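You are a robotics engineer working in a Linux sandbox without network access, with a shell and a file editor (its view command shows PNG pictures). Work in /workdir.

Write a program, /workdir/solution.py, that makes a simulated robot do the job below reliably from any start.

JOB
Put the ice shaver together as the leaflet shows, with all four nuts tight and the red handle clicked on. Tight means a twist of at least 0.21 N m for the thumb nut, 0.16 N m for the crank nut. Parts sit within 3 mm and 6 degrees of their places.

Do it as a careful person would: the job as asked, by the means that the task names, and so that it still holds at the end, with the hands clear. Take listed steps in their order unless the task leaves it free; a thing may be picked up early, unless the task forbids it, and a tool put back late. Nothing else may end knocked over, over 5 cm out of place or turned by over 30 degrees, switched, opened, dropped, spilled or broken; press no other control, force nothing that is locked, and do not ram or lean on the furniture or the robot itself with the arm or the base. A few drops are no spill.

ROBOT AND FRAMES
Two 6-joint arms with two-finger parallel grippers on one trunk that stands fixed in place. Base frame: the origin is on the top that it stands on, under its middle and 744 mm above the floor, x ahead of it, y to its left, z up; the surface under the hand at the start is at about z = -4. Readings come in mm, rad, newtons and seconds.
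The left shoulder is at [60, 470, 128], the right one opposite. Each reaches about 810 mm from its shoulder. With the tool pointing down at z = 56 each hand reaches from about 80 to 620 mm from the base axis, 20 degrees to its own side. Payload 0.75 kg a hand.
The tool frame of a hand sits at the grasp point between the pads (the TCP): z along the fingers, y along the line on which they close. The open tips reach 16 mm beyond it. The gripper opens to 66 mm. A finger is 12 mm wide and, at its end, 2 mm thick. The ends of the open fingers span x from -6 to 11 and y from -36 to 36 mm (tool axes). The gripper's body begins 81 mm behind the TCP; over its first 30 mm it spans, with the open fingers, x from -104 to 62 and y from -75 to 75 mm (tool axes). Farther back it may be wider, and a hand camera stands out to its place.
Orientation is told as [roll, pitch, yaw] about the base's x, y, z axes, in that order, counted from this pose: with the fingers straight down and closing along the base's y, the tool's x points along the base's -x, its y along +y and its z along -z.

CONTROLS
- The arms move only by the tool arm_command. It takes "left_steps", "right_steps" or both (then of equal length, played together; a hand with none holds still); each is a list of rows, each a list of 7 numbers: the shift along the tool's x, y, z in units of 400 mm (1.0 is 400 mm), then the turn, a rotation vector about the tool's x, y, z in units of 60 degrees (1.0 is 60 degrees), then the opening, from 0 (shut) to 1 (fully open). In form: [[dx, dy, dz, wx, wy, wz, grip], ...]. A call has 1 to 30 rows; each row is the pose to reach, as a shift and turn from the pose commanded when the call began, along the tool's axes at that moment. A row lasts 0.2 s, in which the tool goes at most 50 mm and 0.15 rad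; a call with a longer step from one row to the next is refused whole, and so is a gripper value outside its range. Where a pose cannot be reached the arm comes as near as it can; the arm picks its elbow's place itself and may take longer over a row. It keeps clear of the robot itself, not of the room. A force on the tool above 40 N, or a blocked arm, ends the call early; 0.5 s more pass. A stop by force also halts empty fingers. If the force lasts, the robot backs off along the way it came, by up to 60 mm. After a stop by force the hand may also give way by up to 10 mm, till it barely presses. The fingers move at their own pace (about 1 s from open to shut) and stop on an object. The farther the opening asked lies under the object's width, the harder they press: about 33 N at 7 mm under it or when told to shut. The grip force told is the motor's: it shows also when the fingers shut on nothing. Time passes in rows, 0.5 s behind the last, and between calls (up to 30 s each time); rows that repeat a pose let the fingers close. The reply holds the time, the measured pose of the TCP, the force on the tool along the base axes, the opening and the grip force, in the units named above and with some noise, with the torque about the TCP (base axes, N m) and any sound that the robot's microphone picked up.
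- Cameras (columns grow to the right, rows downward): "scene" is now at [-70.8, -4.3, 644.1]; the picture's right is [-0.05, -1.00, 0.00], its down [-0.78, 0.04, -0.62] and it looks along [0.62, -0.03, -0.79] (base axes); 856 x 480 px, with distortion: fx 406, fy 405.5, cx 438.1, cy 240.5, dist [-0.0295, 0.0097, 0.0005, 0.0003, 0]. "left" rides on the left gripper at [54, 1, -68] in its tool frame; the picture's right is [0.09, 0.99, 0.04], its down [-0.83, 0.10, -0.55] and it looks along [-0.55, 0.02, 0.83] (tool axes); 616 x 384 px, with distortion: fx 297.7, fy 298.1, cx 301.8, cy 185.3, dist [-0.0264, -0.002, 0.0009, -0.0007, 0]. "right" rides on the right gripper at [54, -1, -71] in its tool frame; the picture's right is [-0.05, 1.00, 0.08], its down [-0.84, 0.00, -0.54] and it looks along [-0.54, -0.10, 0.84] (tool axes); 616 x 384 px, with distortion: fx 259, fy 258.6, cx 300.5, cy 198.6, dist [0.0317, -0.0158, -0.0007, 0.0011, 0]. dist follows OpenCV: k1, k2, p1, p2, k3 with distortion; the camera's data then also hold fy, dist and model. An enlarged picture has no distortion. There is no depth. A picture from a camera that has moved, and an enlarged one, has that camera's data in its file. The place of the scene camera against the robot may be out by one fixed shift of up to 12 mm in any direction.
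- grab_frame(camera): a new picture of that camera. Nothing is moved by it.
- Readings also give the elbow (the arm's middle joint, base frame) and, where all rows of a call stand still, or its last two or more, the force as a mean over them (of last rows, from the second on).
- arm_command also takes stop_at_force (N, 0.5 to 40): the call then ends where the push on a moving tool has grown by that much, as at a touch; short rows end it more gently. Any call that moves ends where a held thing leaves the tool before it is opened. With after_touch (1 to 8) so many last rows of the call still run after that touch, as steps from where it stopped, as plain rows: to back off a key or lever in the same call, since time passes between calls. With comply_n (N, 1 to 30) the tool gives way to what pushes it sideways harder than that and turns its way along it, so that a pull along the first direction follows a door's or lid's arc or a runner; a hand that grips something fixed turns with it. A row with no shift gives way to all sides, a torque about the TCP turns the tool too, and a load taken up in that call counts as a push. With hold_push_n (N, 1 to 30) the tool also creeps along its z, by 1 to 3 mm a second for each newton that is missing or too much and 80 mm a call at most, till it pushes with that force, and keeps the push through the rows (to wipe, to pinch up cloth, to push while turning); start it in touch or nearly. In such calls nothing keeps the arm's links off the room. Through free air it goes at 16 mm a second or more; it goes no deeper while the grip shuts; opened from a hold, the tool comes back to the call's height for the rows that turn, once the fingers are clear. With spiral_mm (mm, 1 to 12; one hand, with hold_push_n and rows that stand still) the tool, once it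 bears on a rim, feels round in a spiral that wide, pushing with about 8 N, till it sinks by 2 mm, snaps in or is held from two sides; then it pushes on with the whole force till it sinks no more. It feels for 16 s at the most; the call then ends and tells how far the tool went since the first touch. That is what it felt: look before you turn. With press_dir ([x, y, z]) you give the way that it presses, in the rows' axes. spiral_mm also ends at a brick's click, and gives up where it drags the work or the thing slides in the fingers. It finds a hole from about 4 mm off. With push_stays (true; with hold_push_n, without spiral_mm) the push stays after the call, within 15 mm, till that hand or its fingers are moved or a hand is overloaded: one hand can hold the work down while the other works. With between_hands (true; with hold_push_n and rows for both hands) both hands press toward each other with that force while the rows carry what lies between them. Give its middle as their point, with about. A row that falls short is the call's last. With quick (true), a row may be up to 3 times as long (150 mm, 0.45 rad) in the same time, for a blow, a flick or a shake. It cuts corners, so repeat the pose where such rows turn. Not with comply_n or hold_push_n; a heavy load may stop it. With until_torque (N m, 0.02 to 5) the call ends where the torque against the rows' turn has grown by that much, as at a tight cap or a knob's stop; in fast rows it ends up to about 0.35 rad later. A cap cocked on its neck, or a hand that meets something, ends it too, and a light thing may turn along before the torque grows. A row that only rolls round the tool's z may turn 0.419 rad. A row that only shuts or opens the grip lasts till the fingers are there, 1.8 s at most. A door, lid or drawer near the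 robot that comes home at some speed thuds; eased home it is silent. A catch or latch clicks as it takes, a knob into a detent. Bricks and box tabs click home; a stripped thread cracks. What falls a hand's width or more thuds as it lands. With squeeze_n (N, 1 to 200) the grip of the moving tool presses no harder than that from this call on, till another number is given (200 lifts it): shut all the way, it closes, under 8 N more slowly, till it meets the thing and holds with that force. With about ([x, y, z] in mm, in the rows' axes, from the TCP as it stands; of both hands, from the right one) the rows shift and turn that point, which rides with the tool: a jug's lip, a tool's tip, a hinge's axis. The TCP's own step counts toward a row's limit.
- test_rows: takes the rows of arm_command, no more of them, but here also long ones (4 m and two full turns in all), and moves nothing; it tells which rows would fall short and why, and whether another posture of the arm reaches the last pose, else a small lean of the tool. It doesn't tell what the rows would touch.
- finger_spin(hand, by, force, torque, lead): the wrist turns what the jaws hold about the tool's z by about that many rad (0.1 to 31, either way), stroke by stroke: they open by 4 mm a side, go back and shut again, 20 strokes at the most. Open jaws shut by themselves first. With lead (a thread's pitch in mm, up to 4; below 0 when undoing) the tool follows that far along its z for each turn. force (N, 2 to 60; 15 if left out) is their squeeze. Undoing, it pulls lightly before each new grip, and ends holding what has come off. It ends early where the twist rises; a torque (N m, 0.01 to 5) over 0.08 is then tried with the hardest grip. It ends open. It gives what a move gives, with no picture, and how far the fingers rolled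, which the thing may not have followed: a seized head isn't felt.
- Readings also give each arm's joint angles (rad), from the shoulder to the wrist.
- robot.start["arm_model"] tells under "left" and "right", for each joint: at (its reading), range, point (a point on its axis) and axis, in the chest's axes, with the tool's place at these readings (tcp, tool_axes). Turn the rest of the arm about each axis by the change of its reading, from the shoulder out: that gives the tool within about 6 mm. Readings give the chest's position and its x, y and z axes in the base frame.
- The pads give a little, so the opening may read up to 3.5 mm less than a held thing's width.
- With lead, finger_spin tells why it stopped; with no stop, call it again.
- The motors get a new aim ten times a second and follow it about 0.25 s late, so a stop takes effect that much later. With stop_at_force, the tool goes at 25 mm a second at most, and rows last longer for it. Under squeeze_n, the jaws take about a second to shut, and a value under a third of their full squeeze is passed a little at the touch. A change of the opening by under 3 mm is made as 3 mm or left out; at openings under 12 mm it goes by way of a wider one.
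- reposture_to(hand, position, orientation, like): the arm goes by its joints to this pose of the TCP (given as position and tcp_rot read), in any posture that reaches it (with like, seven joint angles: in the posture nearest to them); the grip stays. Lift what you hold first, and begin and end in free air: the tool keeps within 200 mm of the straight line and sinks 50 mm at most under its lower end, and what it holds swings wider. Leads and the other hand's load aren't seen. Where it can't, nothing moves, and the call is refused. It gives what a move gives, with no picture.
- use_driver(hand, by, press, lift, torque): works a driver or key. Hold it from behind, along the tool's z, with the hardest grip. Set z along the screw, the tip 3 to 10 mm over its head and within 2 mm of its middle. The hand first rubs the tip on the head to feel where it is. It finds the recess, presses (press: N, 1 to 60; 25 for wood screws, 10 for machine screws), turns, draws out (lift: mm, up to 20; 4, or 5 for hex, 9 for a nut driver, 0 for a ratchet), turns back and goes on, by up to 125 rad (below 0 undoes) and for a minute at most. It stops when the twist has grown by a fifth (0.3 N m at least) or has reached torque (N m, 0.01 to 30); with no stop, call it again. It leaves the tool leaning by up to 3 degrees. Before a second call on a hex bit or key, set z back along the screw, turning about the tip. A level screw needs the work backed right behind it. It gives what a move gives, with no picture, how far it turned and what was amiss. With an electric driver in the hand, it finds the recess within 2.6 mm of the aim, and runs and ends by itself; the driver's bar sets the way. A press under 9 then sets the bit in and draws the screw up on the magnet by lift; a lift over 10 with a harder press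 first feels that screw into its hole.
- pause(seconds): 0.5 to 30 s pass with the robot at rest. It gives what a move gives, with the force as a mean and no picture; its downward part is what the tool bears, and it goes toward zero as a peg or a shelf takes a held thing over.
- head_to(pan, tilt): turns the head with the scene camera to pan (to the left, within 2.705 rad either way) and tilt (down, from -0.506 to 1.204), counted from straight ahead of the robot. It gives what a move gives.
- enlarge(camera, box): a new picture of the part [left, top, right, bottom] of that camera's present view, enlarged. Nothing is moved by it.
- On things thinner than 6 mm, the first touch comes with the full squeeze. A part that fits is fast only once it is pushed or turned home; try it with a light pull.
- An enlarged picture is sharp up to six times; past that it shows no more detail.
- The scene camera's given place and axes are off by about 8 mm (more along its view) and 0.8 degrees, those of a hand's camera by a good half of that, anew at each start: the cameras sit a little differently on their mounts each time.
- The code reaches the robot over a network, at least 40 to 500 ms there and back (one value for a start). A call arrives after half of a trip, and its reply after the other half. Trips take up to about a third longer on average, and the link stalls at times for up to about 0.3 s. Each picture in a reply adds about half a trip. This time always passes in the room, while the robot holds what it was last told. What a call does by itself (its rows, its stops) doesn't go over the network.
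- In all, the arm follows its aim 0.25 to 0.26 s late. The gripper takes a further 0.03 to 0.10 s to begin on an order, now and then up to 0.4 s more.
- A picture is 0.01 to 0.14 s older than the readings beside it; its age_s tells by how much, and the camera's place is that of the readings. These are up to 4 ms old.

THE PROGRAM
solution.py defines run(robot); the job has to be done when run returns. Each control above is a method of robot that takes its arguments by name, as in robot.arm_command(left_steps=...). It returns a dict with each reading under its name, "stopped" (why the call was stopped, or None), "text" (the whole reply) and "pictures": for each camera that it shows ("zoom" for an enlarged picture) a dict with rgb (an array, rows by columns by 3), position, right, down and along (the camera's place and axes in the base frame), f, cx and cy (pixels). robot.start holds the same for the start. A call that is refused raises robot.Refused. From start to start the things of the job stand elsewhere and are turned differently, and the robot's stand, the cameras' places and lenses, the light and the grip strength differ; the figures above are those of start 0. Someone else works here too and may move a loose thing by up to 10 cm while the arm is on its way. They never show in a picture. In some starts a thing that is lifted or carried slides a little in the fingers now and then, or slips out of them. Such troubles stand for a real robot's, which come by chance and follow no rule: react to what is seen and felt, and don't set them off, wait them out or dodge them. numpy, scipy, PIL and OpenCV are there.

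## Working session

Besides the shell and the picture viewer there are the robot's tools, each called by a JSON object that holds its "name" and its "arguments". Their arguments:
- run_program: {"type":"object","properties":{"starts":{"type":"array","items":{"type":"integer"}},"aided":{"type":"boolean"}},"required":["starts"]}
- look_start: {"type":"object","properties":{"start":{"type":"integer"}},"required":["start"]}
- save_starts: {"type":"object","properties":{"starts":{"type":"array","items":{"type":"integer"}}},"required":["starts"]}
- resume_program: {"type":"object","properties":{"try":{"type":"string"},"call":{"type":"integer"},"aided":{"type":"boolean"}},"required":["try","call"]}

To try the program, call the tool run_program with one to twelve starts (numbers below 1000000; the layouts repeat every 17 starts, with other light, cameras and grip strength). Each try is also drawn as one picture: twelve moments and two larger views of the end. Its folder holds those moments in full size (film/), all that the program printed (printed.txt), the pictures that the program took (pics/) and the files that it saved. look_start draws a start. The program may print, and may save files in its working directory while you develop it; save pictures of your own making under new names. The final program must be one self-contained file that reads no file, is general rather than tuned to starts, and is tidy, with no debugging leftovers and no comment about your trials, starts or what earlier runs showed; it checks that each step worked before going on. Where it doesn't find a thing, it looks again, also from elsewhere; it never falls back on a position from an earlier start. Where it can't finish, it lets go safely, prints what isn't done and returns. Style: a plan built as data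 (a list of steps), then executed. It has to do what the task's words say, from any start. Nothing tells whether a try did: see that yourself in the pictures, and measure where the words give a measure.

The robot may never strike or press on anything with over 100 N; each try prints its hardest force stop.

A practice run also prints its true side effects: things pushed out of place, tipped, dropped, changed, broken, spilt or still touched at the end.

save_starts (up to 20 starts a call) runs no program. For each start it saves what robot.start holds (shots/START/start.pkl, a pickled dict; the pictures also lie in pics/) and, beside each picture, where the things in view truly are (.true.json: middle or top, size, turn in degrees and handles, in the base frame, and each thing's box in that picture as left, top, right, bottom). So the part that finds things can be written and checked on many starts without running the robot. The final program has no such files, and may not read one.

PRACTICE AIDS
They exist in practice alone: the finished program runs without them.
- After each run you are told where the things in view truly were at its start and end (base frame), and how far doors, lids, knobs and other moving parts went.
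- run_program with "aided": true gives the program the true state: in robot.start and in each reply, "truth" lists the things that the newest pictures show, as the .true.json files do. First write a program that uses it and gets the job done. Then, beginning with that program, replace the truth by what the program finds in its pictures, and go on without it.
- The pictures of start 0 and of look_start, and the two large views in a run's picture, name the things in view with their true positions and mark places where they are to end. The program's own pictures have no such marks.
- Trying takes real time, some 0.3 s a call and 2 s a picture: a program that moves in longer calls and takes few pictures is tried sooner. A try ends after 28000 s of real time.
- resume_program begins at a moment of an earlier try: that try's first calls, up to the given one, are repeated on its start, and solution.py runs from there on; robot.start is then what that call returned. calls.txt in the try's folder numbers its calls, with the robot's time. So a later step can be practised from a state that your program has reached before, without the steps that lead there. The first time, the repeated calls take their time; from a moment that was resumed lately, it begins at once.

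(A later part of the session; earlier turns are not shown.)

{"name": "run_program", "arguments": {"starts": [104,107,108,111,112,114,118,113,105,109,115,2], "aided": true}}

```text
start 104: the program ran to its end; ended at 1962 s after 1668 calls; force stops 0; side effects: none; picture: runs/056_start104/film.png
truly, at the start (base frame, mm): shaver base middle [322.0, -89.0, 55.0], turned -97.0 degrees; steel ice cup middle [285.0, 87.0, 29.0], turned -100.0 degrees; shaver leg middle [489.0, 268.0, 44.0], turned -114.0 degrees; shaver leg middle [427.0, 301.0, 44.0], turned 155.0 degrees; shaver leg middle [371.0, 308.0, 44.0], turned -1.0 degrees; shaver deck middle [426.0, 115.0, 15.0], turned -95.0 degrees; grating disc middle [378.0, -264.0, 10.0], turned -86.0 degrees; ice chamber middle [381.0, -345.0, 34.0], turned -2.0 degrees; spiked pusher middle [378.0, -470.0, 64.0], turned 71.0 degrees; chamber head middle [307.0, -358.0, 13.0], turned -54.0 degrees; brass bush middle [320.0, -266.0, 14.0], turned -85.0 degrees; crank arm middle [252.0, -292.0, 24.0], turned -91.0 degrees; thumb nut middle [341.0, 282.0, 10.0], turned -173.0 degrees; thumb nut middle [299.0, 258.0, 10.0], turned 22.0 degrees; thumb nut middle [301.0, 175.0, 10.0], turned -87.0 degrees; crank nut middle [243.0, -377.0, 10.0], turned -151.0 degrees
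truly, at the end (base frame, mm): shaver base middle [322.0, -89.0, 55.0], turned -97.0 degrees; steel ice cup middle [322.0, -89.0, 37.0], turned -128.0 degrees; shaver leg middle [275.0, -150.0, 52.0], turned -130.0 degrees; shaver leg middle [292.0, -18.0, 52.0], turned 125.0 degrees; shaver leg middle [399.0, -99.0, 52.0], turned -116.0 degrees; shaver deck middle [341.0, -91.0, 107.0], turned -97.0 degrees; grating disc middle [323.0, -89.0, 110.0], turned -25.0 degrees; ice chamber middle [323.0, -90.0, 138.0], turned 12.0 degrees; spiked pusher middle [322.0, -90.0, 170.0], turned 171.0 degrees; chamber head middle [322.0, -90.0, 175.0], turned -44.0 degrees; brass bush middle [322.0, -90.0, 185.0], turned -178.0 degrees; crank arm middle [292.0, -66.0, 212.0], turned 140.0 degrees; thumb nut middle [275.0, -150.0, 110.0], turned 55.0 degrees; thumb nut middle [293.0, -18.0, 110.0], turned -127.0 degrees; thumb nut middle [399.0, -99.0, 110.0], turned 108.0 degrees; crank nut middle [321.0, -89.0, 228.0], turned 154.0 degrees
put thumb nut 2 onto its rod: the thumb nut is not where it was
The ice shaver is put together.

start 107: the program ran to its end; ended at 3013 s after 1935 calls; force stops 0; side effects: none; picture: runs/056_start107/film.png
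truly, at the start (base frame, mm): shaver base middle [319.0, -98.0, 52.0], turned -99.0 degrees; steel ice cup middle [297.0, 83.0, 29.0], turned 44.0 degrees; shaver leg middle [459.0, 253.0, 42.0], turned 73.0 degrees; shaver leg middle [410.0, 271.0, 42.0], turned 41.0 degrees; shaver leg middle [359.0, 287.0, 42.0], turned -125.0 degrees; shaver deck middle [415.0, 142.0, 17.0], turned -92.0 degrees; grating disc middle [386.0, -311.0, 12.0], turned 160.0 degrees; ice chamber middle [366.0, -380.0, 34.0], turned 95.0 degrees; spiked pusher middle [371.0, -455.0, 61.0], turned -134.0 degrees; chamber head middle [303.0, -403.0, 15.0], turned 174.0 degrees; brass bush middle [315.0, -289.0, 15.0], turned 32.0 degrees; crank arm middle [251.0, -305.0, 24.0], turned -97.0 degrees; thumb nut middle [302.0, 272.0, 11.0], turned 42.0 degrees; thumb nut middle [319.0, 237.0, 11.0], turned 131.0 degrees; thumb nut middle [319.0, 170.0, 11.0], turned -129.0 degrees; crank nut middle [238.0, -411.0, 11.0], turned -25.0 degrees
truly, at the end (base frame, mm): shaver base middle [320.0, -98.0, 52.0], turned -99.0 degrees; steel ice cup middle [320.0, -98.0, 37.0], turned 15.0 degrees; shaver leg middle [275.0, -153.0, 50.0], turned -15.0 degrees; shaver leg middle [294.0, -32.0, 50.0], turned 9.0 degrees; shaver leg middle [389.0, -109.0, 50.0], turned 130.0 degrees; shaver deck middle [337.0, -101.0, 100.0], turned -99.0 degrees; grating disc middle [321.0, -99.0, 103.0], turned 173.0 degrees; ice chamber middle [320.0, -98.0, 128.0], turned 79.0 degrees; spiked pusher middle [320.0, -98.0, 157.0], turned -146.0 degrees; chamber head middle [320.0, -98.0, 161.0], turned -170.0 degrees; brass bush middle [320.0, -98.0, 170.0], turned 17.0 degrees; crank arm middle [323.0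, -132.0, 195.0], turned -87.0 degrees; thumb nut middle [276.0, -153.0, 102.0], turned 157.0 degrees; thumb nut middle [295.0, -33.0, 102.0], turned -62.0 degrees; thumb nut middle [389.0, -109.0, 102.0], turned 55.0 degrees; crank nut middle [321.0, -99.0, 210.0], turned 100.0 degrees
put the deck onto the legs: the deck is not where it was
tighten the crank nut: the right arm stopped: stopped in row 3 (right hand): the held thing left the tool; the commanded pose is now the measured one
tighten the crank nut: the fingers missed the handle
tighten the crank nut: the fingers missed the handle
tighten the crank nut: the fingers missed the handle
tighten the crank nut: the fingers missed the handle
tighten the crank nut: the fingers missed the handle
tighten the crank nut: the fingers missed the handle
tighten the crank nut: the fingers missed the handle
Not done: tighten the crank nut; take the hands clear and look the shaver over

start 108: the program ran to its end; ended at 2636 s after 1942 calls; force stops 0; side effects: none; picture: runs/056_start108/film.png
truly, at the start (base frame, mm): shaver base middle [357.0, -116.0, 55.0], turned -77.0 degrees; steel ice cup middle [295.0, 62.0, 31.0], turned 41.0 degrees; shaver leg middle [436.0, 258.0, 44.0], turned -162.0 degrees; shaver leg middle [381.0, 283.0, 44.0], turned -107.0 degrees; shaver leg middle [336.0, 259.0, 44.0], turned 149.0 degrees; shaver deck middle [410.0, 135.0, 18.0], turned 88.0 degrees; grating disc middle [453.0, -319.0, 13.0], turned -49.0 degrees; ice chamber middle [454.0, -388.0, 36.0], turned 140.0 degrees; spiked pusher middle [416.0, -476.0, 63.0], turned -129.0 degrees; chamber head middle [371.0, -379.0, 16.0], turned -144.0 degrees; brass bush middle [388.0, -298.0,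 17.0], turned -123.0 degrees; crank arm middle [323.0, -318.0, 26.0], turned -94.0 degrees; thumb nut middle [295.0, 260.0, 13.0], turned 52.0 degrees; thumb nut middle [287.0, 220.0, 13.0], turned 45.0 degrees; thumb nut middle [303.0, -398.0, 13.0], turned -34.0 degrees; crank nut middle [264.0, 169.0, 13.0], turned 57.0 degrees
truly, at the end (base frame, mm): shaver base middle [357.0, -116.0, 55.0], turned -77.0 degrees; steel ice cup middle [357.0, -115.0, 39.0], turned -5.0 degrees; shaver leg middle [335.0, -185.0, 52.0], turned 95.0 degrees; shaver leg middle [308.0, -63.0, 52.0], turned -132.0 degrees; shaver leg middle [428.0, -100.0, 52.0], turned -1.0 degrees; shaver deck middle [346.0, -103.0, 103.0], turned 43.0 degrees; grating disc middle [358.0, -117.0, 106.0], turned -83.0 degrees; ice chamber middle [358.0, -117.0, 133.0], turned 148.0 degrees; spiked pusher middle [358.0, -117.0, 162.0], turned 37.0 degrees; chamber head middle [358.0, -117.0, 166.0], turned -120.0 degrees; brass bush middle [357.0, -117.0, 176.0], turned -130.0 degrees; crank arm middle [324.0, -107.0, 201.0], turned 163.0 degrees; thumb nut middle [309.0, -63.0, 106.0], turned -34.0 degrees; thumb nut middle [427.0, -101.0, 106.0], turned -104.0 degrees; thumb nut middle [336.0, -185.0, 106.0], turned -76.0 degrees; crank nut middle [356.0, -117.0, 216.0], turned -87.0 degrees
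put the crank nut onto the shaft: the crank nut is not where it was
The ice shaver is put together.

start 111: the program ran to its end; ended at 2085 s after 1716 calls; force stops 0; side effects: none; picture: runs/056_start111/film.png
truly, at the start (base frame, mm): shaver base middle [340.0, -78.0, 52.0], turned -103.0 degrees; steel ice cup middle [298.0, 88.0, 28.0], turned -3.0 degrees; shaver leg middle [468.0, 264.0, 42.0], turned 37.0 degrees; shaver leg middle [415.0, 274.0, 42.0], turned 167.0 degrees; shaver leg middle [354.0, 279.0, 42.0], turned 61.0 degrees; shaver deck middle [427.0, 132.0, 16.0], turned -153.0 degrees; grating disc middle [334.0, -315.0, 11.0], turned 130.0 degrees; ice chamber middle [410.0, -312.0, 33.0], turned 11.0 degrees; spiked pusher middle [392.0, -394.0, 61.0], turned -10.0 degrees; chamber head middle [413.0, -231.0, 14.0], turned 62.0 degrees; brass bush middle [345.0, -258.0, 14.0], turned -125.0 degrees; crank arm middle [280.0, -256.0, 24.0], turned -94.0 degrees; thumb nut middle [276.0, -364.0, 10.0], turned 16.0 degrees; thumb nut middle [295.0, 251.0, 10.0], turned -129.0 degrees; thumb nut middle [316.0, 174.0, 10.0], turned 1.0 degrees; crank nut middle [287.0, 293.0, 10.0], turned -129.0 degrees
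truly, at the end (base frame, mm): shaver base middle [340.0, -79.0, 52.0], turned -103.0 degrees; steel ice cup middle [340.0, -78.0, 36.0], turned -34.0 degrees; shaver leg middle [291.0, -132.0, 50.0], turned -53.0 degrees; shaver leg middle [319.0, -10.0, 50.0], turned 138.0 degrees; shaver leg middle [410.0, -94.0, 50.0], turned -44.0 degrees; shaver deck middle [328.0, -91.0, 101.0], turned 137.0 degrees; grating disc middle [341.0, -78.0, 104.0], turned -170.0 degrees; ice chamber middle [341.0, -79.0, 130.0], turned 28.0 degrees; spiked pusher middle [341.0, -79.0, 160.0], turned -39.0 degrees; chamber head middle [341.0, -79.0, 164.0], turned -8.0 degrees; brass bush middle [341.0, -79.0, 173.0], turned -105.0 degrees; crank arm middle [315.0, -55.0, 199.0], turned 137.0 degrees; thumb nut middle [291.0, -131.0, 103.0], turned 28.0 degrees; thumb nut middle [319.0, -10.0, 103.0], turned -163.0 degrees; thumb nut middle [410.0, -94.0, 103.0], turned -60.0 degrees; crank nut middle [340.0, -78.0, 213.0], turned 112.0 degrees
The ice shaver is put together.

start 112: the program ran to its end; ended at 2307 s after 1964 calls; force stops 0; side effects: none; picture: runs/056_start112/film.png
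truly, at the start (base frame, mm): shaver base middle [297.0, -100.0, 46.0], turned -106.0 degrees; steel ice cup middle [298.0, 80.0, 23.0], turned -92.0 degrees; shaver leg middle [467.0, 259.0, 36.0], turned -75.0 degrees; shaver leg middle [418.0, 271.0, 36.0], turned 132.0 degrees; shaver leg middle [379.0, 280.0, 36.0], turned -7.0 degrees; shaver deck middle [416.0, 135.0, 10.0], turned 65.0 degrees; grating disc middle [299.0, -395.0, 6.0], turned -115.0 degrees; ice chamber middle [381.0, -395.0, 27.0], turned 39.0 degrees; spiked pusher middle [372.0, -485.0, 55.0], turned 154.0 degrees; chamber head middle [390.0, -312.0, 8.0], turned -100.0 degrees; brass bush middle [309.0, -321.0, 9.0], turned 40.0 degrees; crank arm middle [254.0, -320.0, 18.0], turned -96.0 degrees; thumb nut middle [309.0, 276.0, 5.0], turned -109.0 degrees; thumb nut middle [318.0, 201.0, 5.0], turned -156.0 degrees; thumb nut middle [311.0, 160.0, 5.0], turned 42.0 degrees; crank nut middle [234.0, -425.0, 5.0], turned 35.0 degrees
truly, at the end (base frame, mm): shaver base middle [298.0, -101.0, 46.0], turned -107.0 degrees; steel ice cup middle [299.0, -99.0, 30.0], turned -109.0 degrees; shaver leg middle [246.0, -149.0, 43.0], turned -112.0 degrees; shaver leg middle [282.0, -32.0, 44.0], turned 97.0 degrees; shaver leg middle [365.0, -120.0, 44.0], turned -98.0 degrees; shaver deck middle [284.0, -113.0, 94.0], turned 133.0 degrees; grating disc middle [297.0, -101.0, 97.0], turned -73.0 degrees; ice chamber middle [296.0, -101.0, 122.0], turned -35.0 degrees; spiked pusher middle [296.0, -101.0, 152.0], turned -26.0 degrees; chamber head middle [296.0, -102.0, 156.0], turned -161.0 degrees; brass bush middle [296.0, -102.0, 165.0], turned -22.0 degrees; crank arm middle [277.0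, -131.0, 189.0], turned -123.0 degrees; thumb nut middle [246.0, -149.0, 96.0], turned -128.0 degrees; thumb nut middle [281.0, -32.0, 96.0], turned -148.0 degrees; thumb nut middle [365.0, -121.0, 96.0], turned 57.0 degrees; crank nut middle [295.0, -103.0, 204.0], turned 68.0 degrees
put the deck onto the legs: the fingers missed the deck
put thumb nut 3 onto its rod: the head is not where it was
tighten the crank nut: the right arm stopped: stopped in row 3 (right hand): the held thing left the tool; the commanded pose is now the measured one
tighten the crank nut: the fingers missed the handle
tighten the crank nut: the fingers missed the handle
tighten the crank nut: the fingers missed the handle
tighten the crank nut: the fingers missed the handle
tighten the crank nut: the fingers missed the handle
tighten the crank nut: the handle is out of reach
tighten the crank nut: the handle is out of reach
Not done: tighten the crank nut; take the hands clear and look the shaver over

start 114: the program ran to its end; ended at 2206 s after 1720 calls; force stops 0; side effects: none; picture: runs/056_start114/film.png
truly, at the start (base frame, mm): shaver base middle [351.0, -100.0, 57.0], turned -88.0 degrees; steel ice cup middle [287.0, 71.0, 32.0], turned 74.0 degrees; shaver leg middle [480.0, 246.0, 46.0], turned -15.0 degrees; shaver leg middle [412.0, 261.0, 46.0], turned 104.0 degrees; shaver leg middle [349.0, 298.0, 46.0], turned 153.0 degrees; shaver deck middle [419.0, 129.0, 18.0], turned -26.0 degrees; grating disc middle [396.0, -266.0, 13.0], turned 164.0 degrees; ice chamber middle [387.0, -340.0, 37.0], turned -99.0 degrees; spiked pusher middle [396.0, -443.0, 66.0], turned 157.0 degrees; chamber head middle [307.0, -356.0, 16.0], turned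 -8.0 degrees; brass bush middle [314.0, -268.0, 17.0], turned -144.0 degrees; crank arm middle [249.0, -300.0, 26.0], turned -86.0 degrees; thumb nut middle [300.0, 295.0, 12.0], turned -41.0 degrees; thumb nut middle [244.0, -412.0, 12.0], turned 142.0 degrees; thumb nut middle [295.0, 144.0, 12.0], turned 164.0 degrees; crank nut middle [322.0, 217.0, 12.0], turned -42.0 degrees
truly, at the end (base frame, mm): shaver base middle [351.0, -101.0, 57.0], turned -89.0 degrees; steel ice cup middle [351.0, -101.0, 40.0], turned 1.0 degrees; shaver leg middle [314.0, -167.0, 54.0], turned -72.0 degrees; shaver leg middle [312.0, -35.0, 54.0], turned 73.0 degrees; shaver leg middle [428.0, -99.0, 54.0], turned 76.0 degrees; shaver deck middle [371.0, -101.0, 109.0], turned -89.0 degrees; grating disc middle [352.0, -101.0, 112.0], turned 161.0 degrees; ice chamber middle [352.0, -102.0, 140.0], turned -81.0 degrees; spiked pusher middle [352.0, -102.0, 172.0], turned 56.0 degrees; chamber head middle [351.0, -102.0, 176.0], turned 5.0 degrees; brass bush middle [352.0, -102.0, 186.0], turned -147.0 degrees; crank arm middle [319.0, -83.0, 213.0], turned 151.0 degrees; thumb nut middle [312.0, -35.0, 112.0], turned 67.0 degrees; thumb nut middle [314.0, -168.0, 112.0], turned -53.0 degrees; crank nut middle [351.0, -101.0, 229.0], turned -2.0 degrees; crank handle middle [283.0, -63.0, 229.0], turned 139.0 degrees
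The ice shaver is put together.

start 118: the program ran to its end; ended at 1241 s after 1036 calls; force stops 1, the hardest at 42 N; side effects: none; picture: runs/056_start118/film.png
truly, at the start (base frame, mm): shaver base middle [384.0, -79.0, 55.0], turned -104.0 degrees; steel ice cup middle [309.0, 69.0, 31.0], turned -121.0 degrees; shaver leg middle [470.0, 309.0, 45.0], turned -155.0 degrees; shaver leg middle [424.0, 298.0, 45.0], turned -117.0 degrees; shaver leg middle [368.0, 272.0, 45.0], turned -110.0 degrees; shaver deck middle [436.0, 174.0, 18.0], turned 93.0 degrees; grating disc middle [457.0, -280.0, 13.0], turned -127.0 degrees; ice chamber middle [461.0, -383.0, 36.0], turned -100.0 degrees; spiked pusher middle [461.0, -450.0, 64.0], turned 128.0 degrees; chamber head middle [385.0, -363.0, 16.0], turned -113.0 degrees; brass bush middle [392.0, -276.0, 16.0], turned -91.0 degrees; crank arm middle [327.0, -303.0, 26.0], turned -89.0 degrees; thumb nut middle [281.0, 274.0, 12.0], turned -50.0 degrees; thumb nut middle [284.0, 215.0, 12.0], turned 155.0 degrees; thumb nut middle [333.0, -381.0, 12.0], turned 33.0 degrees; crank nut middle [308.0, 140.0, 12.0], turned 139.0 degrees
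truly, at the end (base frame, mm): shaver base middle [384.0, -79.0, 55.0], turned -104.0 degrees; steel ice cup middle [383.0, -79.0, 39.0], turned -153.0 degrees; shaver leg middle [470.0, 309.0, 45.0], turned -155.0 degrees; shaver leg middle [363.0, -7.0, 53.0], turned -146.0 degrees; shaver leg middle [333.0, -133.0, 53.0], turned -23.0 degrees; shaver deck middle [380.0, -61.0, 103.0], turned 17.0 degrees; grating disc middle [457.0, -280.0, 13.0], turned -127.0 degrees; ice chamber middle [461.0, -383.0, 36.0], turned -100.0 degrees; spiked pusher middle [461.0, -450.0, 64.0], turned 128.0 degrees; chamber head middle [385.0, -363.0, 16.0], turned -113.0 degrees; brass bush middle [392.0, -276.0, 16.0], turned -91.0 degrees; crank arm middle [327.0, -303.0, 26.0], turned -89.0 degrees; thumb nut middle [282.0, 274.0, 12.0], turned -50.0 degrees; thumb nut middle [284.0, 215.0, 12.0], turned 155.0 degrees; thumb nut middle [333.0, -381.0, 12.0], turned 33.0 degrees; crank nut middle [308.0, 139.0, 12.0], turned 139.0 degrees
put leg 3 over its rod: the leg is not where it was
put leg 3 over its rod: the fingers missed the leg
put leg 3 over its rod: the right arm stopped: stopped in row 9 (right hand): the force on the tool passed its limit at 42 N (the readings are from after the stop); the commanded pose is now the measured one
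put leg 3 over its rod: the leg does not go home
put the deck onto the legs: the deck does not sit right
put the deck onto the legs: the deck does not sit right
put the deck onto the legs: the deck does not sit right
put the deck onto the legs: the deck does not sit right
put the deck onto the legs: the deck does not sit right
put the deck onto the legs: the deck does not sit right
put the deck onto the legs: the fingers met something beside the deck
put the deck onto the legs: the deck does not sit right
Not done: put the deck onto the legs; put thumb nut 1 onto its rod; tighten thumb nut 1; put thumb nut 2 onto its rod; tighten thumb nut 2; put thumb nut 3 onto its rod; tighten thumb nut 3; put the grating disc into the deck; put the chamber onto the disc; put the pusher into the chamber; put the head onto the chamber; put the bush into the head; press the bush home; put the crank onto the shaft; put the crank nut onto the shaft; put the handle onto the crank; click the handle on; tighten the crank nut; take the hands clear and look the shaver over

start 113: the program ran to its end; ended at 2243 s after 1650 calls; force stops 0; side effects: none; picture: runs/056_start113/film.png
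truly, at the start (base frame, mm): shaver base middle [323.0, -98.0, 58.0], turned -100.0 degrees; steel ice cup middle [268.0, 84.0, 32.0], turned -10.0 degrees; shaver leg middle [457.0, 283.0, 47.0], turned -84.0 degrees; shaver leg middle [424.0, 290.0, 47.0], turned -18.0 degrees; shaver leg middle [379.0, 281.0, 47.0], turned -130.0 degrees; shaver deck middle [396.0, 137.0, 19.0], turned 96.0 degrees; grating disc middle [362.0, -254.0, 13.0], turned 112.0 degrees; ice chamber middle [362.0, -342.0, 38.0], turned 145.0 degrees; spiked pusher middle [376.0, -443.0, 68.0], turned -10.0 degrees; chamber head middle [297.0, -378.0, 17.0], turned -8.0 degrees; brass bush middle [302.0, -262.0, 17.0], turned 166.0 degrees; crank arm middle [235.0, -291.0, 27.0], turned -88.0 degrees; thumb nut middle [290.0, 295.0, 13.0], turned -25.0 degrees; thumb nut middle [216.0, -400.0, 13.0], turned -103.0 degrees; thumb nut middle [287.0, 170.0, 13.0], turned -51.0 degrees; crank nut middle [283.0, 248.0, 13.0], turned 170.0 degrees
truly, at the end (base frame, mm): shaver base middle [323.0, -98.0, 58.0], turned -100.0 degrees; steel ice cup middle [324.0, -97.0, 41.0], turned -36.0 degrees; shaver leg middle [273.0, -157.0, 55.0], turned -174.0 degrees; shaver leg middle [297.0, -25.0, 55.0], turned -45.0 degrees; shaver leg middle [400.0, -111.0, 55.0], turned 101.0 degrees; shaver deck middle [311.0, -113.0, 111.0], turned 140.0 degrees; grating disc middle [323.0, -99.0, 114.0], turned 111.0 degrees; ice chamber middle [324.0, -99.0, 143.0], turned 162.0 degrees; spiked pusher middle [324.0, -100.0, 175.0], turned 142.0 degrees; chamber head middle [324.0, -100.0, 179.0], turned 13.0 degrees; brass bush middle [324.0, -100.0, 189.0], turned 156.0 degrees; crank arm middle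 [295.0, -75.0, 217.0], turned 139.0 degrees; thumb nut middle [297.0, -25.0, 114.0], turned -138.0 degrees; thumb nut middle [273.0, -157.0, 114.0], turned -169.0 degrees; crank nut middle [323.0, -99.0, 233.0], turned 55.0 degrees; crank handle middle [264.0, -48.0, 234.0], turned 139.0 degrees
The ice shaver is put together.

start 105: the program ran to its end; ended at 2425 s after 1950 calls; force stops 0; side effects: none; picture: runs/056_start105/film.png
truly, at the start (base frame, mm): shaver base middle [381.0, -70.0, 60.0], turned -82.0 degrees; steel ice cup middle [294.0, 93.0, 34.0], turned -89.0 degrees; shaver leg middle [449.0, 339.0, 49.0], turned -80.0 degrees; shaver leg middle [410.0, 329.0, 49.0], turned 128.0 degrees; shaver leg middle [365.0, 333.0, 49.0], turned 141.0 degrees; shaver deck middle [426.0, 183.0, 20.0], turned -85.0 degrees; grating disc middle [440.0, -275.0, 14.0], turned -167.0 degrees; ice chamber middle [429.0, -356.0, 39.0], turned -142.0 degrees; spiked pusher middle [440.0, -433.0, 70.0], turned 54.0 degrees; chamber head middle [356.0, -387.0, 17.0], turned 32.0 degrees; brass bush middle [367.0, -268.0, 18.0], turned -141.0 degrees; crank arm middle [302.0, -271.0, 28.0], turned -91.0 degrees; thumb nut middle [276.0, 317.0, 14.0], turned -170.0 degrees; thumb nut middle [291.0, 267.0, 14.0], turned -58.0 degrees; thumb nut middle [278.0, -385.0, 14.0], turned -72.0 degrees; crank nut middle [264.0, 202.0, 14.0], turned 123.0 degrees
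truly, at the end (base frame, mm): shaver base middle [381.0, -70.0, 60.0], turned -82.0 degrees; steel ice cup middle [381.0, -70.0, 42.0], turned -119.0 degrees; shaver leg middle [353.0, -144.0, 57.0], turned -171.0 degrees; shaver leg middle [332.0, -8.0, 57.0], turned 85.0 degrees; shaver leg middle [460.0, -58.0, 57.0], turned 35.0 degrees; shaver deck middle [401.0, -67.0, 114.0], turned -81.0 degrees; grating disc middle [383.0, -69.0, 117.0], turned -35.0 degrees; ice chamber middle [382.0, -71.0, 146.0], turned -155.0 degrees; spiked pusher middle [381.0, -71.0, 179.0], turned 67.0 degrees; chamber head middle [381.0, -71.0, 184.0], turned 64.0 degrees; brass bush middle [380.0, -71.0, 194.0], turned -138.0 degrees; crank arm middle [344.0, -56.0, 222.0], turned 157.0 degrees; thumb nut middle [332.0, -8.0, 117.0], turned 131.0 degrees; thumb nut middle [460.0, -59.0, 117.0], turned 179.0 degrees; thumb nut middle [352.0, -144.0, 117.0], turned -43.0 degrees; crank nut middle [379.0, -70.0, 238.0], turned 14.0 degrees
put thumb nut 1 onto its rod: the thumb nut is not where it was
The ice shaver is put together.

start 109: the program ran to its end; ended at 2253 s after 1696 calls; force stops 0; side effects: none; picture: runs/056_start109/film.png
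truly, at the start (base frame, mm): shaver base middle [381.0, -116.0, 58.0], turned -87.0 degrees; steel ice cup middle [439.0, -365.0, 31.0], turned -121.0 degrees; shaver leg middle [484.0, 248.0, 46.0], turned 137.0 degrees; shaver leg middle [422.0, 259.0, 46.0], turned 46.0 degrees; shaver leg middle [361.0, 294.0, 46.0], turned 57.0 degrees; shaver deck middle [435.0, 109.0, 17.0], turned 88.0 degrees; grating disc middle [458.0, -285.0, 12.0], turned -42.0 degrees; ice chamber middle [304.0, 48.0, 36.0], turned 178.0 degrees; spiked pusher middle [430.0, -474.0, 67.0], turned -129.0 degrees; chamber head middle [363.0, -410.0, 15.0], turned -99.0 degrees; brass bush middle [375.0, -280.0, 15.0], turned -24.0 degrees; crank arm middle [303.0, -301.0, 26.0], turned -95.0 degrees; thumb nut middle [301.0, 277.0, 11.0], turned -52.0 degrees; thumb nut middle [285.0, 201.0, 11.0], turned 94.0 degrees; thumb nut middle [302.0, 141.0, 11.0], turned -110.0 degrees; crank nut middle [273.0, -410.0, 11.0], turned -52.0 degrees
truly, at the end (base frame, mm): shaver base middle [381.0, -116.0, 58.0], turned -87.0 degrees; steel ice cup middle [383.0, -116.0, 40.0], turned -131.0 degrees; shaver leg middle [344.0, -187.0, 55.0], turned 67.0 degrees; shaver leg middle [337.0, -49.0, 55.0], turned -31.0 degrees; shaver leg middle [461.0, -113.0, 55.0], turned -40.0 degrees; shaver deck middle [373.0, -133.0, 112.0], turned 152.0 degrees; grating disc middle [382.0, -115.0, 115.0], turned 2.0 degrees; ice chamber middle [382.0, -117.0, 144.0], turned 137.0 degrees; spiked pusher middle [382.0, -117.0, 178.0], turned -91.0 degrees; chamber head middle [382.0, -116.0, 182.0], turned -79.0 degrees; brass bush middle [382.0, -116.0, 193.0], turned -39.0 degrees; crank arm middle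 [347.0, -98.0, 221.0], turned 151.0 degrees; thumb nut middle [345.0, -187.0, 115.0], turned -99.0 degrees; thumb nut middle [338.0, -49.0, 115.0], turned 148.0 degrees; crank nut middle [380.0, -116.0, 237.0], turned 72.0 degrees; crank handle middle [310.0, -77.0, 238.0], turned -43.0 degrees
The ice shaver is put together.

start 115: the program ran to its end; ended at 2776 s after 2112 calls; force stops 0; side effects: none; picture: runs/056_start115/film.png
truly, at the start (base frame, mm): shaver base middle [352.0, -62.0, 55.0], turned -79.0 degrees; steel ice cup middle [285.0, 126.0, 31.0], turned -68.0 degrees; shaver leg middle [449.0, 284.0, 45.0], turned 26.0 degrees; shaver leg middle [397.0, 325.0, 45.0], turned 145.0 degrees; shaver leg middle [336.0, 332.0, 45.0], turned 134.0 degrees; shaver deck middle [403.0, 192.0, 19.0], turned -84.0 degrees; grating disc middle [318.0, -332.0, 14.0], turned -60.0 degrees; ice chamber middle [409.0, -318.0, 36.0], turned 34.0 degrees; spiked pusher middle [379.0, -401.0, 63.0], turned -105.0 degrees; chamber head middle [405.0, -228.0, 17.0], turned 179.0 degrees; brass bush middle [348.0, -237.0, 17.0], turned -32.0 degrees; crank arm middle [305.0, -220.0, 26.0], turned -90.0 degrees; thumb nut middle [288.0, 322.0, 13.0], turned -10.0 degrees; thumb nut middle [265.0, 277.0, 13.0], turned -129.0 degrees; thumb nut middle [287.0, 197.0, 13.0], turned -80.0 degrees; crank nut middle [248.0, -327.0, 13.0], turned -31.0 degrees
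truly, at the end (base frame, mm): shaver base middle [353.0, -62.0, 55.0], turned -80.0 degrees; steel ice cup middle [354.0, -60.0, 39.0], turned -144.0 degrees; shaver leg middle [328.0, -129.0, 52.0], turned -22.0 degrees; shaver leg middle [307.0, -7.0, 52.0], turned 95.0 degrees; shaver leg middle [423.0, -49.0, 52.0], turned 25.0 degrees; shaver deck middle [371.0, -59.0, 103.0], turned -80.0 degrees; grating disc middle [354.0, -62.0, 106.0], turned -2.0 degrees; ice chamber middle [354.0, -63.0, 132.0], turned 39.0 degrees; spiked pusher middle [354.0, -63.0, 162.0], turned -83.0 degrees; chamber head middle [354.0, -63.0, 166.0], turned 168.0 degrees; brass bush middle [353.0, -63.0, 175.0], turned -29.0 degrees; crank arm middle [320.0, -52.0, 200.0], turned 160.0 degrees; thumb nut middle [328.0, -129.0, 106.0], turned 175.0 degrees; thumb nut middle [307.0, -7.0, 106.0], turned 69.0 degrees; thumb nut middle [423.0, -50.0, 106.0], turned -46.0 degrees; crank nut middle [352.0, -63.0, 215.0], turned -143.0 degrees
put the cup into the base: the fingers missed the cup
put the cup into the base: the fingers missed the cup
tighten the crank nut: the right arm stopped: stopped in row 1 (right hand): the held thing left the tool; the commanded pose is now the measured one
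The ice shaver is put together.

start 2: the program ran to its end; ended at 2153 s after 1673 calls; force stops 0; side effects: none; picture: runs/056_start2/film.png
truly, at the start (base frame, mm): shaver base middle [322.0, -89.0, 55.0], turned -97.0 degrees; steel ice cup middle [285.0, 87.0, 29.0], turned -100.0 degrees; shaver leg middle [489.0, 268.0, 44.0], turned -114.0 degrees; shaver leg middle [427.0, 301.0, 44.0], turned 155.0 degrees; shaver leg middle [371.0, 308.0, 44.0], turned -1.0 degrees; shaver deck middle [426.0, 115.0, 15.0], turned -95.0 degrees; grating disc middle [378.0, -264.0, 10.0], turned -86.0 degrees; ice chamber middle [381.0, -345.0, 34.0], turned -2.0 degrees; spiked pusher middle [378.0, -470.0, 64.0], turned 71.0 degrees; chamber head middle [307.0, -358.0, 13.0], turned -54.0 degrees; brass bush middle [320.0, -266.0, 14.0], turned -85.0 degrees; crank arm middle [252.0, -292.0, 24.0], turned -91.0 degrees; thumb nut middle [341.0, 282.0, 10.0], turned -173.0 degrees; thumb nut middle [299.0, 258.0, 10.0], turned 22.0 degrees; thumb nut middle [301.0, 175.0, 10.0], turned -87.0 degrees; crank nut middle [243.0, -377.0, 10.0], turned -151.0 degrees
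truly, at the end (base frame, mm): shaver base middle [323.0, -90.0, 55.0], turned -98.0 degrees; steel ice cup middle [322.0, -89.0, 37.0], turned -131.0 degrees; shaver leg middle [275.0, -150.0, 52.0], turned -176.0 degrees; shaver leg middle [294.0, -18.0, 52.0], turned 124.0 degrees; shaver leg middle [399.0, -101.0, 52.0], turned -115.0 degrees; shaver deck middle [342.0, -93.0, 107.0], turned -98.0 degrees; grating disc middle [323.0, -89.0, 110.0], turned -26.0 degrees; ice chamber middle [323.0, -91.0, 138.0], turned 34.0 degrees; spiked pusher middle [323.0, -91.0, 170.0], turned 177.0 degrees; chamber head middle [323.0, -91.0, 175.0], turned -16.0 degrees; brass bush middle [323.0, -90.0, 185.0], turned -61.0 degrees; crank arm middle [293.0, -66.0, 212.0], turned 141.0 degrees; thumb nut middle [275.0, -151.0, 110.0], turned 27.0 degrees; thumb nut middle [294.0, -19.0, 110.0], turned -152.0 degrees; thumb nut middle [399.0, -101.0, 110.0], turned 107.0 degrees; crank nut middle [322.0, -89.0, 228.0], turned 152.0 degrees
The ice shaver is put together.
```

```bash
cd /workdir; ls; ls runs | tail -30; wc -l src/*; cat exp/harness.py
```

```text
dev
exp
old
pics
runs
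shots
solution.py
src
start0
054_start105
054_start107
054_start108
054_start109
054_start111
054_start112
054_start113
054_start114
054_start115
054_start118
055_start0
055_start1
055_start2
055_start3
055_start4
055_start6
055_start7
055_start8
056_start104
056_start105
056_start107
056_start108
056_start109
056_start111
056_start112
056_start113
056_start114
056_start115
056_start118
056_start2
   103 src/10_geometry.py
   135 src/20_shapes.py
   149 src/25_parts.py
   270 src/30_vision.py
   348 src/40_arms.py
   280 src/50_bench.py
   276 src/60_cell.py
   683 src/70_fitter.py
    74 src/80_plan.py
  2318 total
import resource, pickle, time, os, traceback
np.set_printoptions(legacy='1.25', precision=2, suppress=True, linewidth=220)
DEG = np.array([1, 1, 1, 57.3, 57.3, 57.3])
CALLS = [0]
def note(loud, *a): print('*' if loud else ' ', f'[{CALLS[0]}]', *[round(float(x), 2) if isinstance(x, float) else x for x in a], file=open('notes.txt', 'a'))
_fit, LAST = fit, [None]
def fit(*a):
    r = _fit(*a); LAST[0] = [(id(w), t.u, t.match) for (w, b), t in r.items()]; return r
def shown(views, loose):
    ims = []
    for v in views:
        im = np.asarray(v.picture['rgb']).clip(0, 255).astype(np.uint8); k = 500 / im.shape[0]; im = cv2.resize(im, None, fx=k, fy=k)
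        for w, us, ms in LAST[0]:
            if w == id(v):
                for u, m in zip(us, ms):
                    cv2.circle(im, tuple(np.rint(((u + .5) * k - .5) * 8).astype(int).tolist()), 7, (0, 255, 0) if m > .3 else (255, 0, 255), -1, cv2.LINE_AA, 3)
        ims.append(im)
    cv2.imwrite(f'o{CALLS[0]:04d}.jpg', np.hstack(ims)[..., ::-1], [cv2.IMWRITE_JPEG_QUALITY, 75])
    big = [l for l in loose if np.abs(step_between(l.mean, l.frame.T) * DEG).max() > 2]
    if big: note(True, '  fit', ' '.join(f"{getattr(l.frame, 'side', getattr(l.frame, 'kind', 'pinch'))}{(step_between(l.mean, l.frame.T) * DEG).round(1)}" for l in big))
class Proxy:
    def __init__(s, robot): s.robot = robot; s.start = robot.start; s.Refused = robot.Refused; s.truth = None
    def __getattr__(s, name):
        def call(**k):
            CALLS[0] += 1
            r = getattr(s.robot, name)(**k)
            if r.get('truth'): s.truth = r['truth']; print(CALLS[0], [(t['name'][-9:], *t['centre'][:2], t['yaw'], t['tilt'], t['foot_top_z']) for t in s.truth], file=open('truth.txt', 'a'))
            text = r.get('text', '')
            lines = [l for l in text.split('\n') if l and not l.startswith(('left_', 'right_', 'chest', 'head', 't:')) and 'joints allow' not in l and 'stops so far' not in l]
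            if name in ('grab_frame', 'enlarge'): lines = [l for l in lines if 'sound' in l or 'heard' in l]
            if lines: note(True, '!!', name, lines)
            return r
        return call
def keep(job, name):
    for v in job.bench.first_pictures:
        if 'jpg' not in v: v['jpg'] = cv2.imencode('.jpg', np.asarray(v['rgb'], np.uint8))[1].tobytes()
    class P(pickle.Pickler):
        def persistent_id(s, o):
            if isinstance(o, Proxy): return ('robot', '')
            if isinstance(o, type) and globals().get(o.__name__) is o: return ('class', o.__name__)
            if isinstance(o, Shape):
                for k, v in SHAPES.items():
                    if v is o: return ('shape', k)
            if isinstance(o, Looks): return ('looks', [k for k, v in LOOKS.items() if v is o][0])
            if isinstance(o, Place): return ('place', (o.kind, o.at))
            if isinstance(o, np.ndarray) and o.size > 100000: return ('none', '')
    P(open(f'state{CALLS[0]}.pkl', 'wb')).dump(job); note(False, '=== STATE', name, 't', max(h.reply['t'] for h in job.hands), 'cpu', round(time.process_time()), 'MB', resource.getrusage(0).ru_maxrss // 1000)
def restore(robot, path):
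    class U(pickle.Unpickler):
        def persistent_load(s, p): return {'robot': lambda: robot, 'none': lambda: None, 'class': lambda: globals()[p[1]], 'shape': lambda: SHAPES[p[1]], 'looks': lambda: LOOKS[p[1]],
            'place': lambda: [t.arguments[0] for t in PLAN if t.arguments and t.arguments[0][:2] == p[1]][0]}[p[0]]()
    CALLS[0] = int(path.split('state')[-1][:-4])
    F = U(open(path, 'rb')).load()
    if hasattr(F.bench, 'first_views'):
        F.bench.first_pictures = [dict(jpg=v.jpg, rgb=None, f=v.f[0], fy=v.f[1], cx=v.centre[0], cy=v.centre[1]) for v in F.bench.first_views]; del F.bench.first_views
    if not hasattr(F.bench, 'homes'): F.bench.note_homes()
    for v in getattr(F.bench, 'first_pictures', []):
        if v['rgb'] is None: v['rgb'] = cv2.imdecode(np.frombuffer(v['jpg'], np.uint8), 1)
    return F

_send = Hand.send
def send(s, aims, **o):
    q0, a0 = s.q, s.aim
    try: _send(s, aims, **o)
    finally: print(CALLS[0], s.side, len(aims), 'tip', carry(s.T, FINGERTIP).round(1), 'q', s.q, 'lag', ((s.aim - s.q) * 1000).round(0), 'F', s.force, s.torque, s.width, 't', s.reply['t'], traceback.extract_stack()[-2].name, file=open('moves.txt', 'a'))
Hand.send = send
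def tr(robot,*names): return [(t['name'][-6:], *t['centre'][:2], t['yaw'], t['tilt'], t['foot_top_z']) for t in robot.truth or [] if any(n in t['name'] for n in names)]
def rel(hand):
    if not hand.robot.truth: return ''
    hand.view(); t={x['name']:x for x in hand.robot.truth}
    g=lambda n,k: t[n][k] if n in t else np.nan
    return ((g('crank nut','yaw')-g('spiked pusher','yaw')+180)%360-180, g('spiked pusher','yaw'), g('crank arm','yaw'), [g(n,'tilt') for n in ('spiked pusher','crank arm','ice chamber')])
_run = run
def run(robot):
    try: _run(Proxy(robot))
    except Exception: note(True, 'CRASH', traceback.format_exc()[-600:])
def resume(robot, path, first, last=None, recover=False, fix=None):
    robot = Proxy(robot); F = restore(robot, '/workdir/runs/' + path)
    names = [s.name for s in PLAN]; at = lambda w: next(i for i, n in enumerate(names) if w in n)
    try:
        if fix: fix(F)
        if recover: F.recover(False)
        for step in PLAN[at(first):at(last) + 1 if last else None]:
            if not attempt(F, step): break
    except Exception: note(True, 'CRASH', traceback.format_exc()[-600:])
    return F
```

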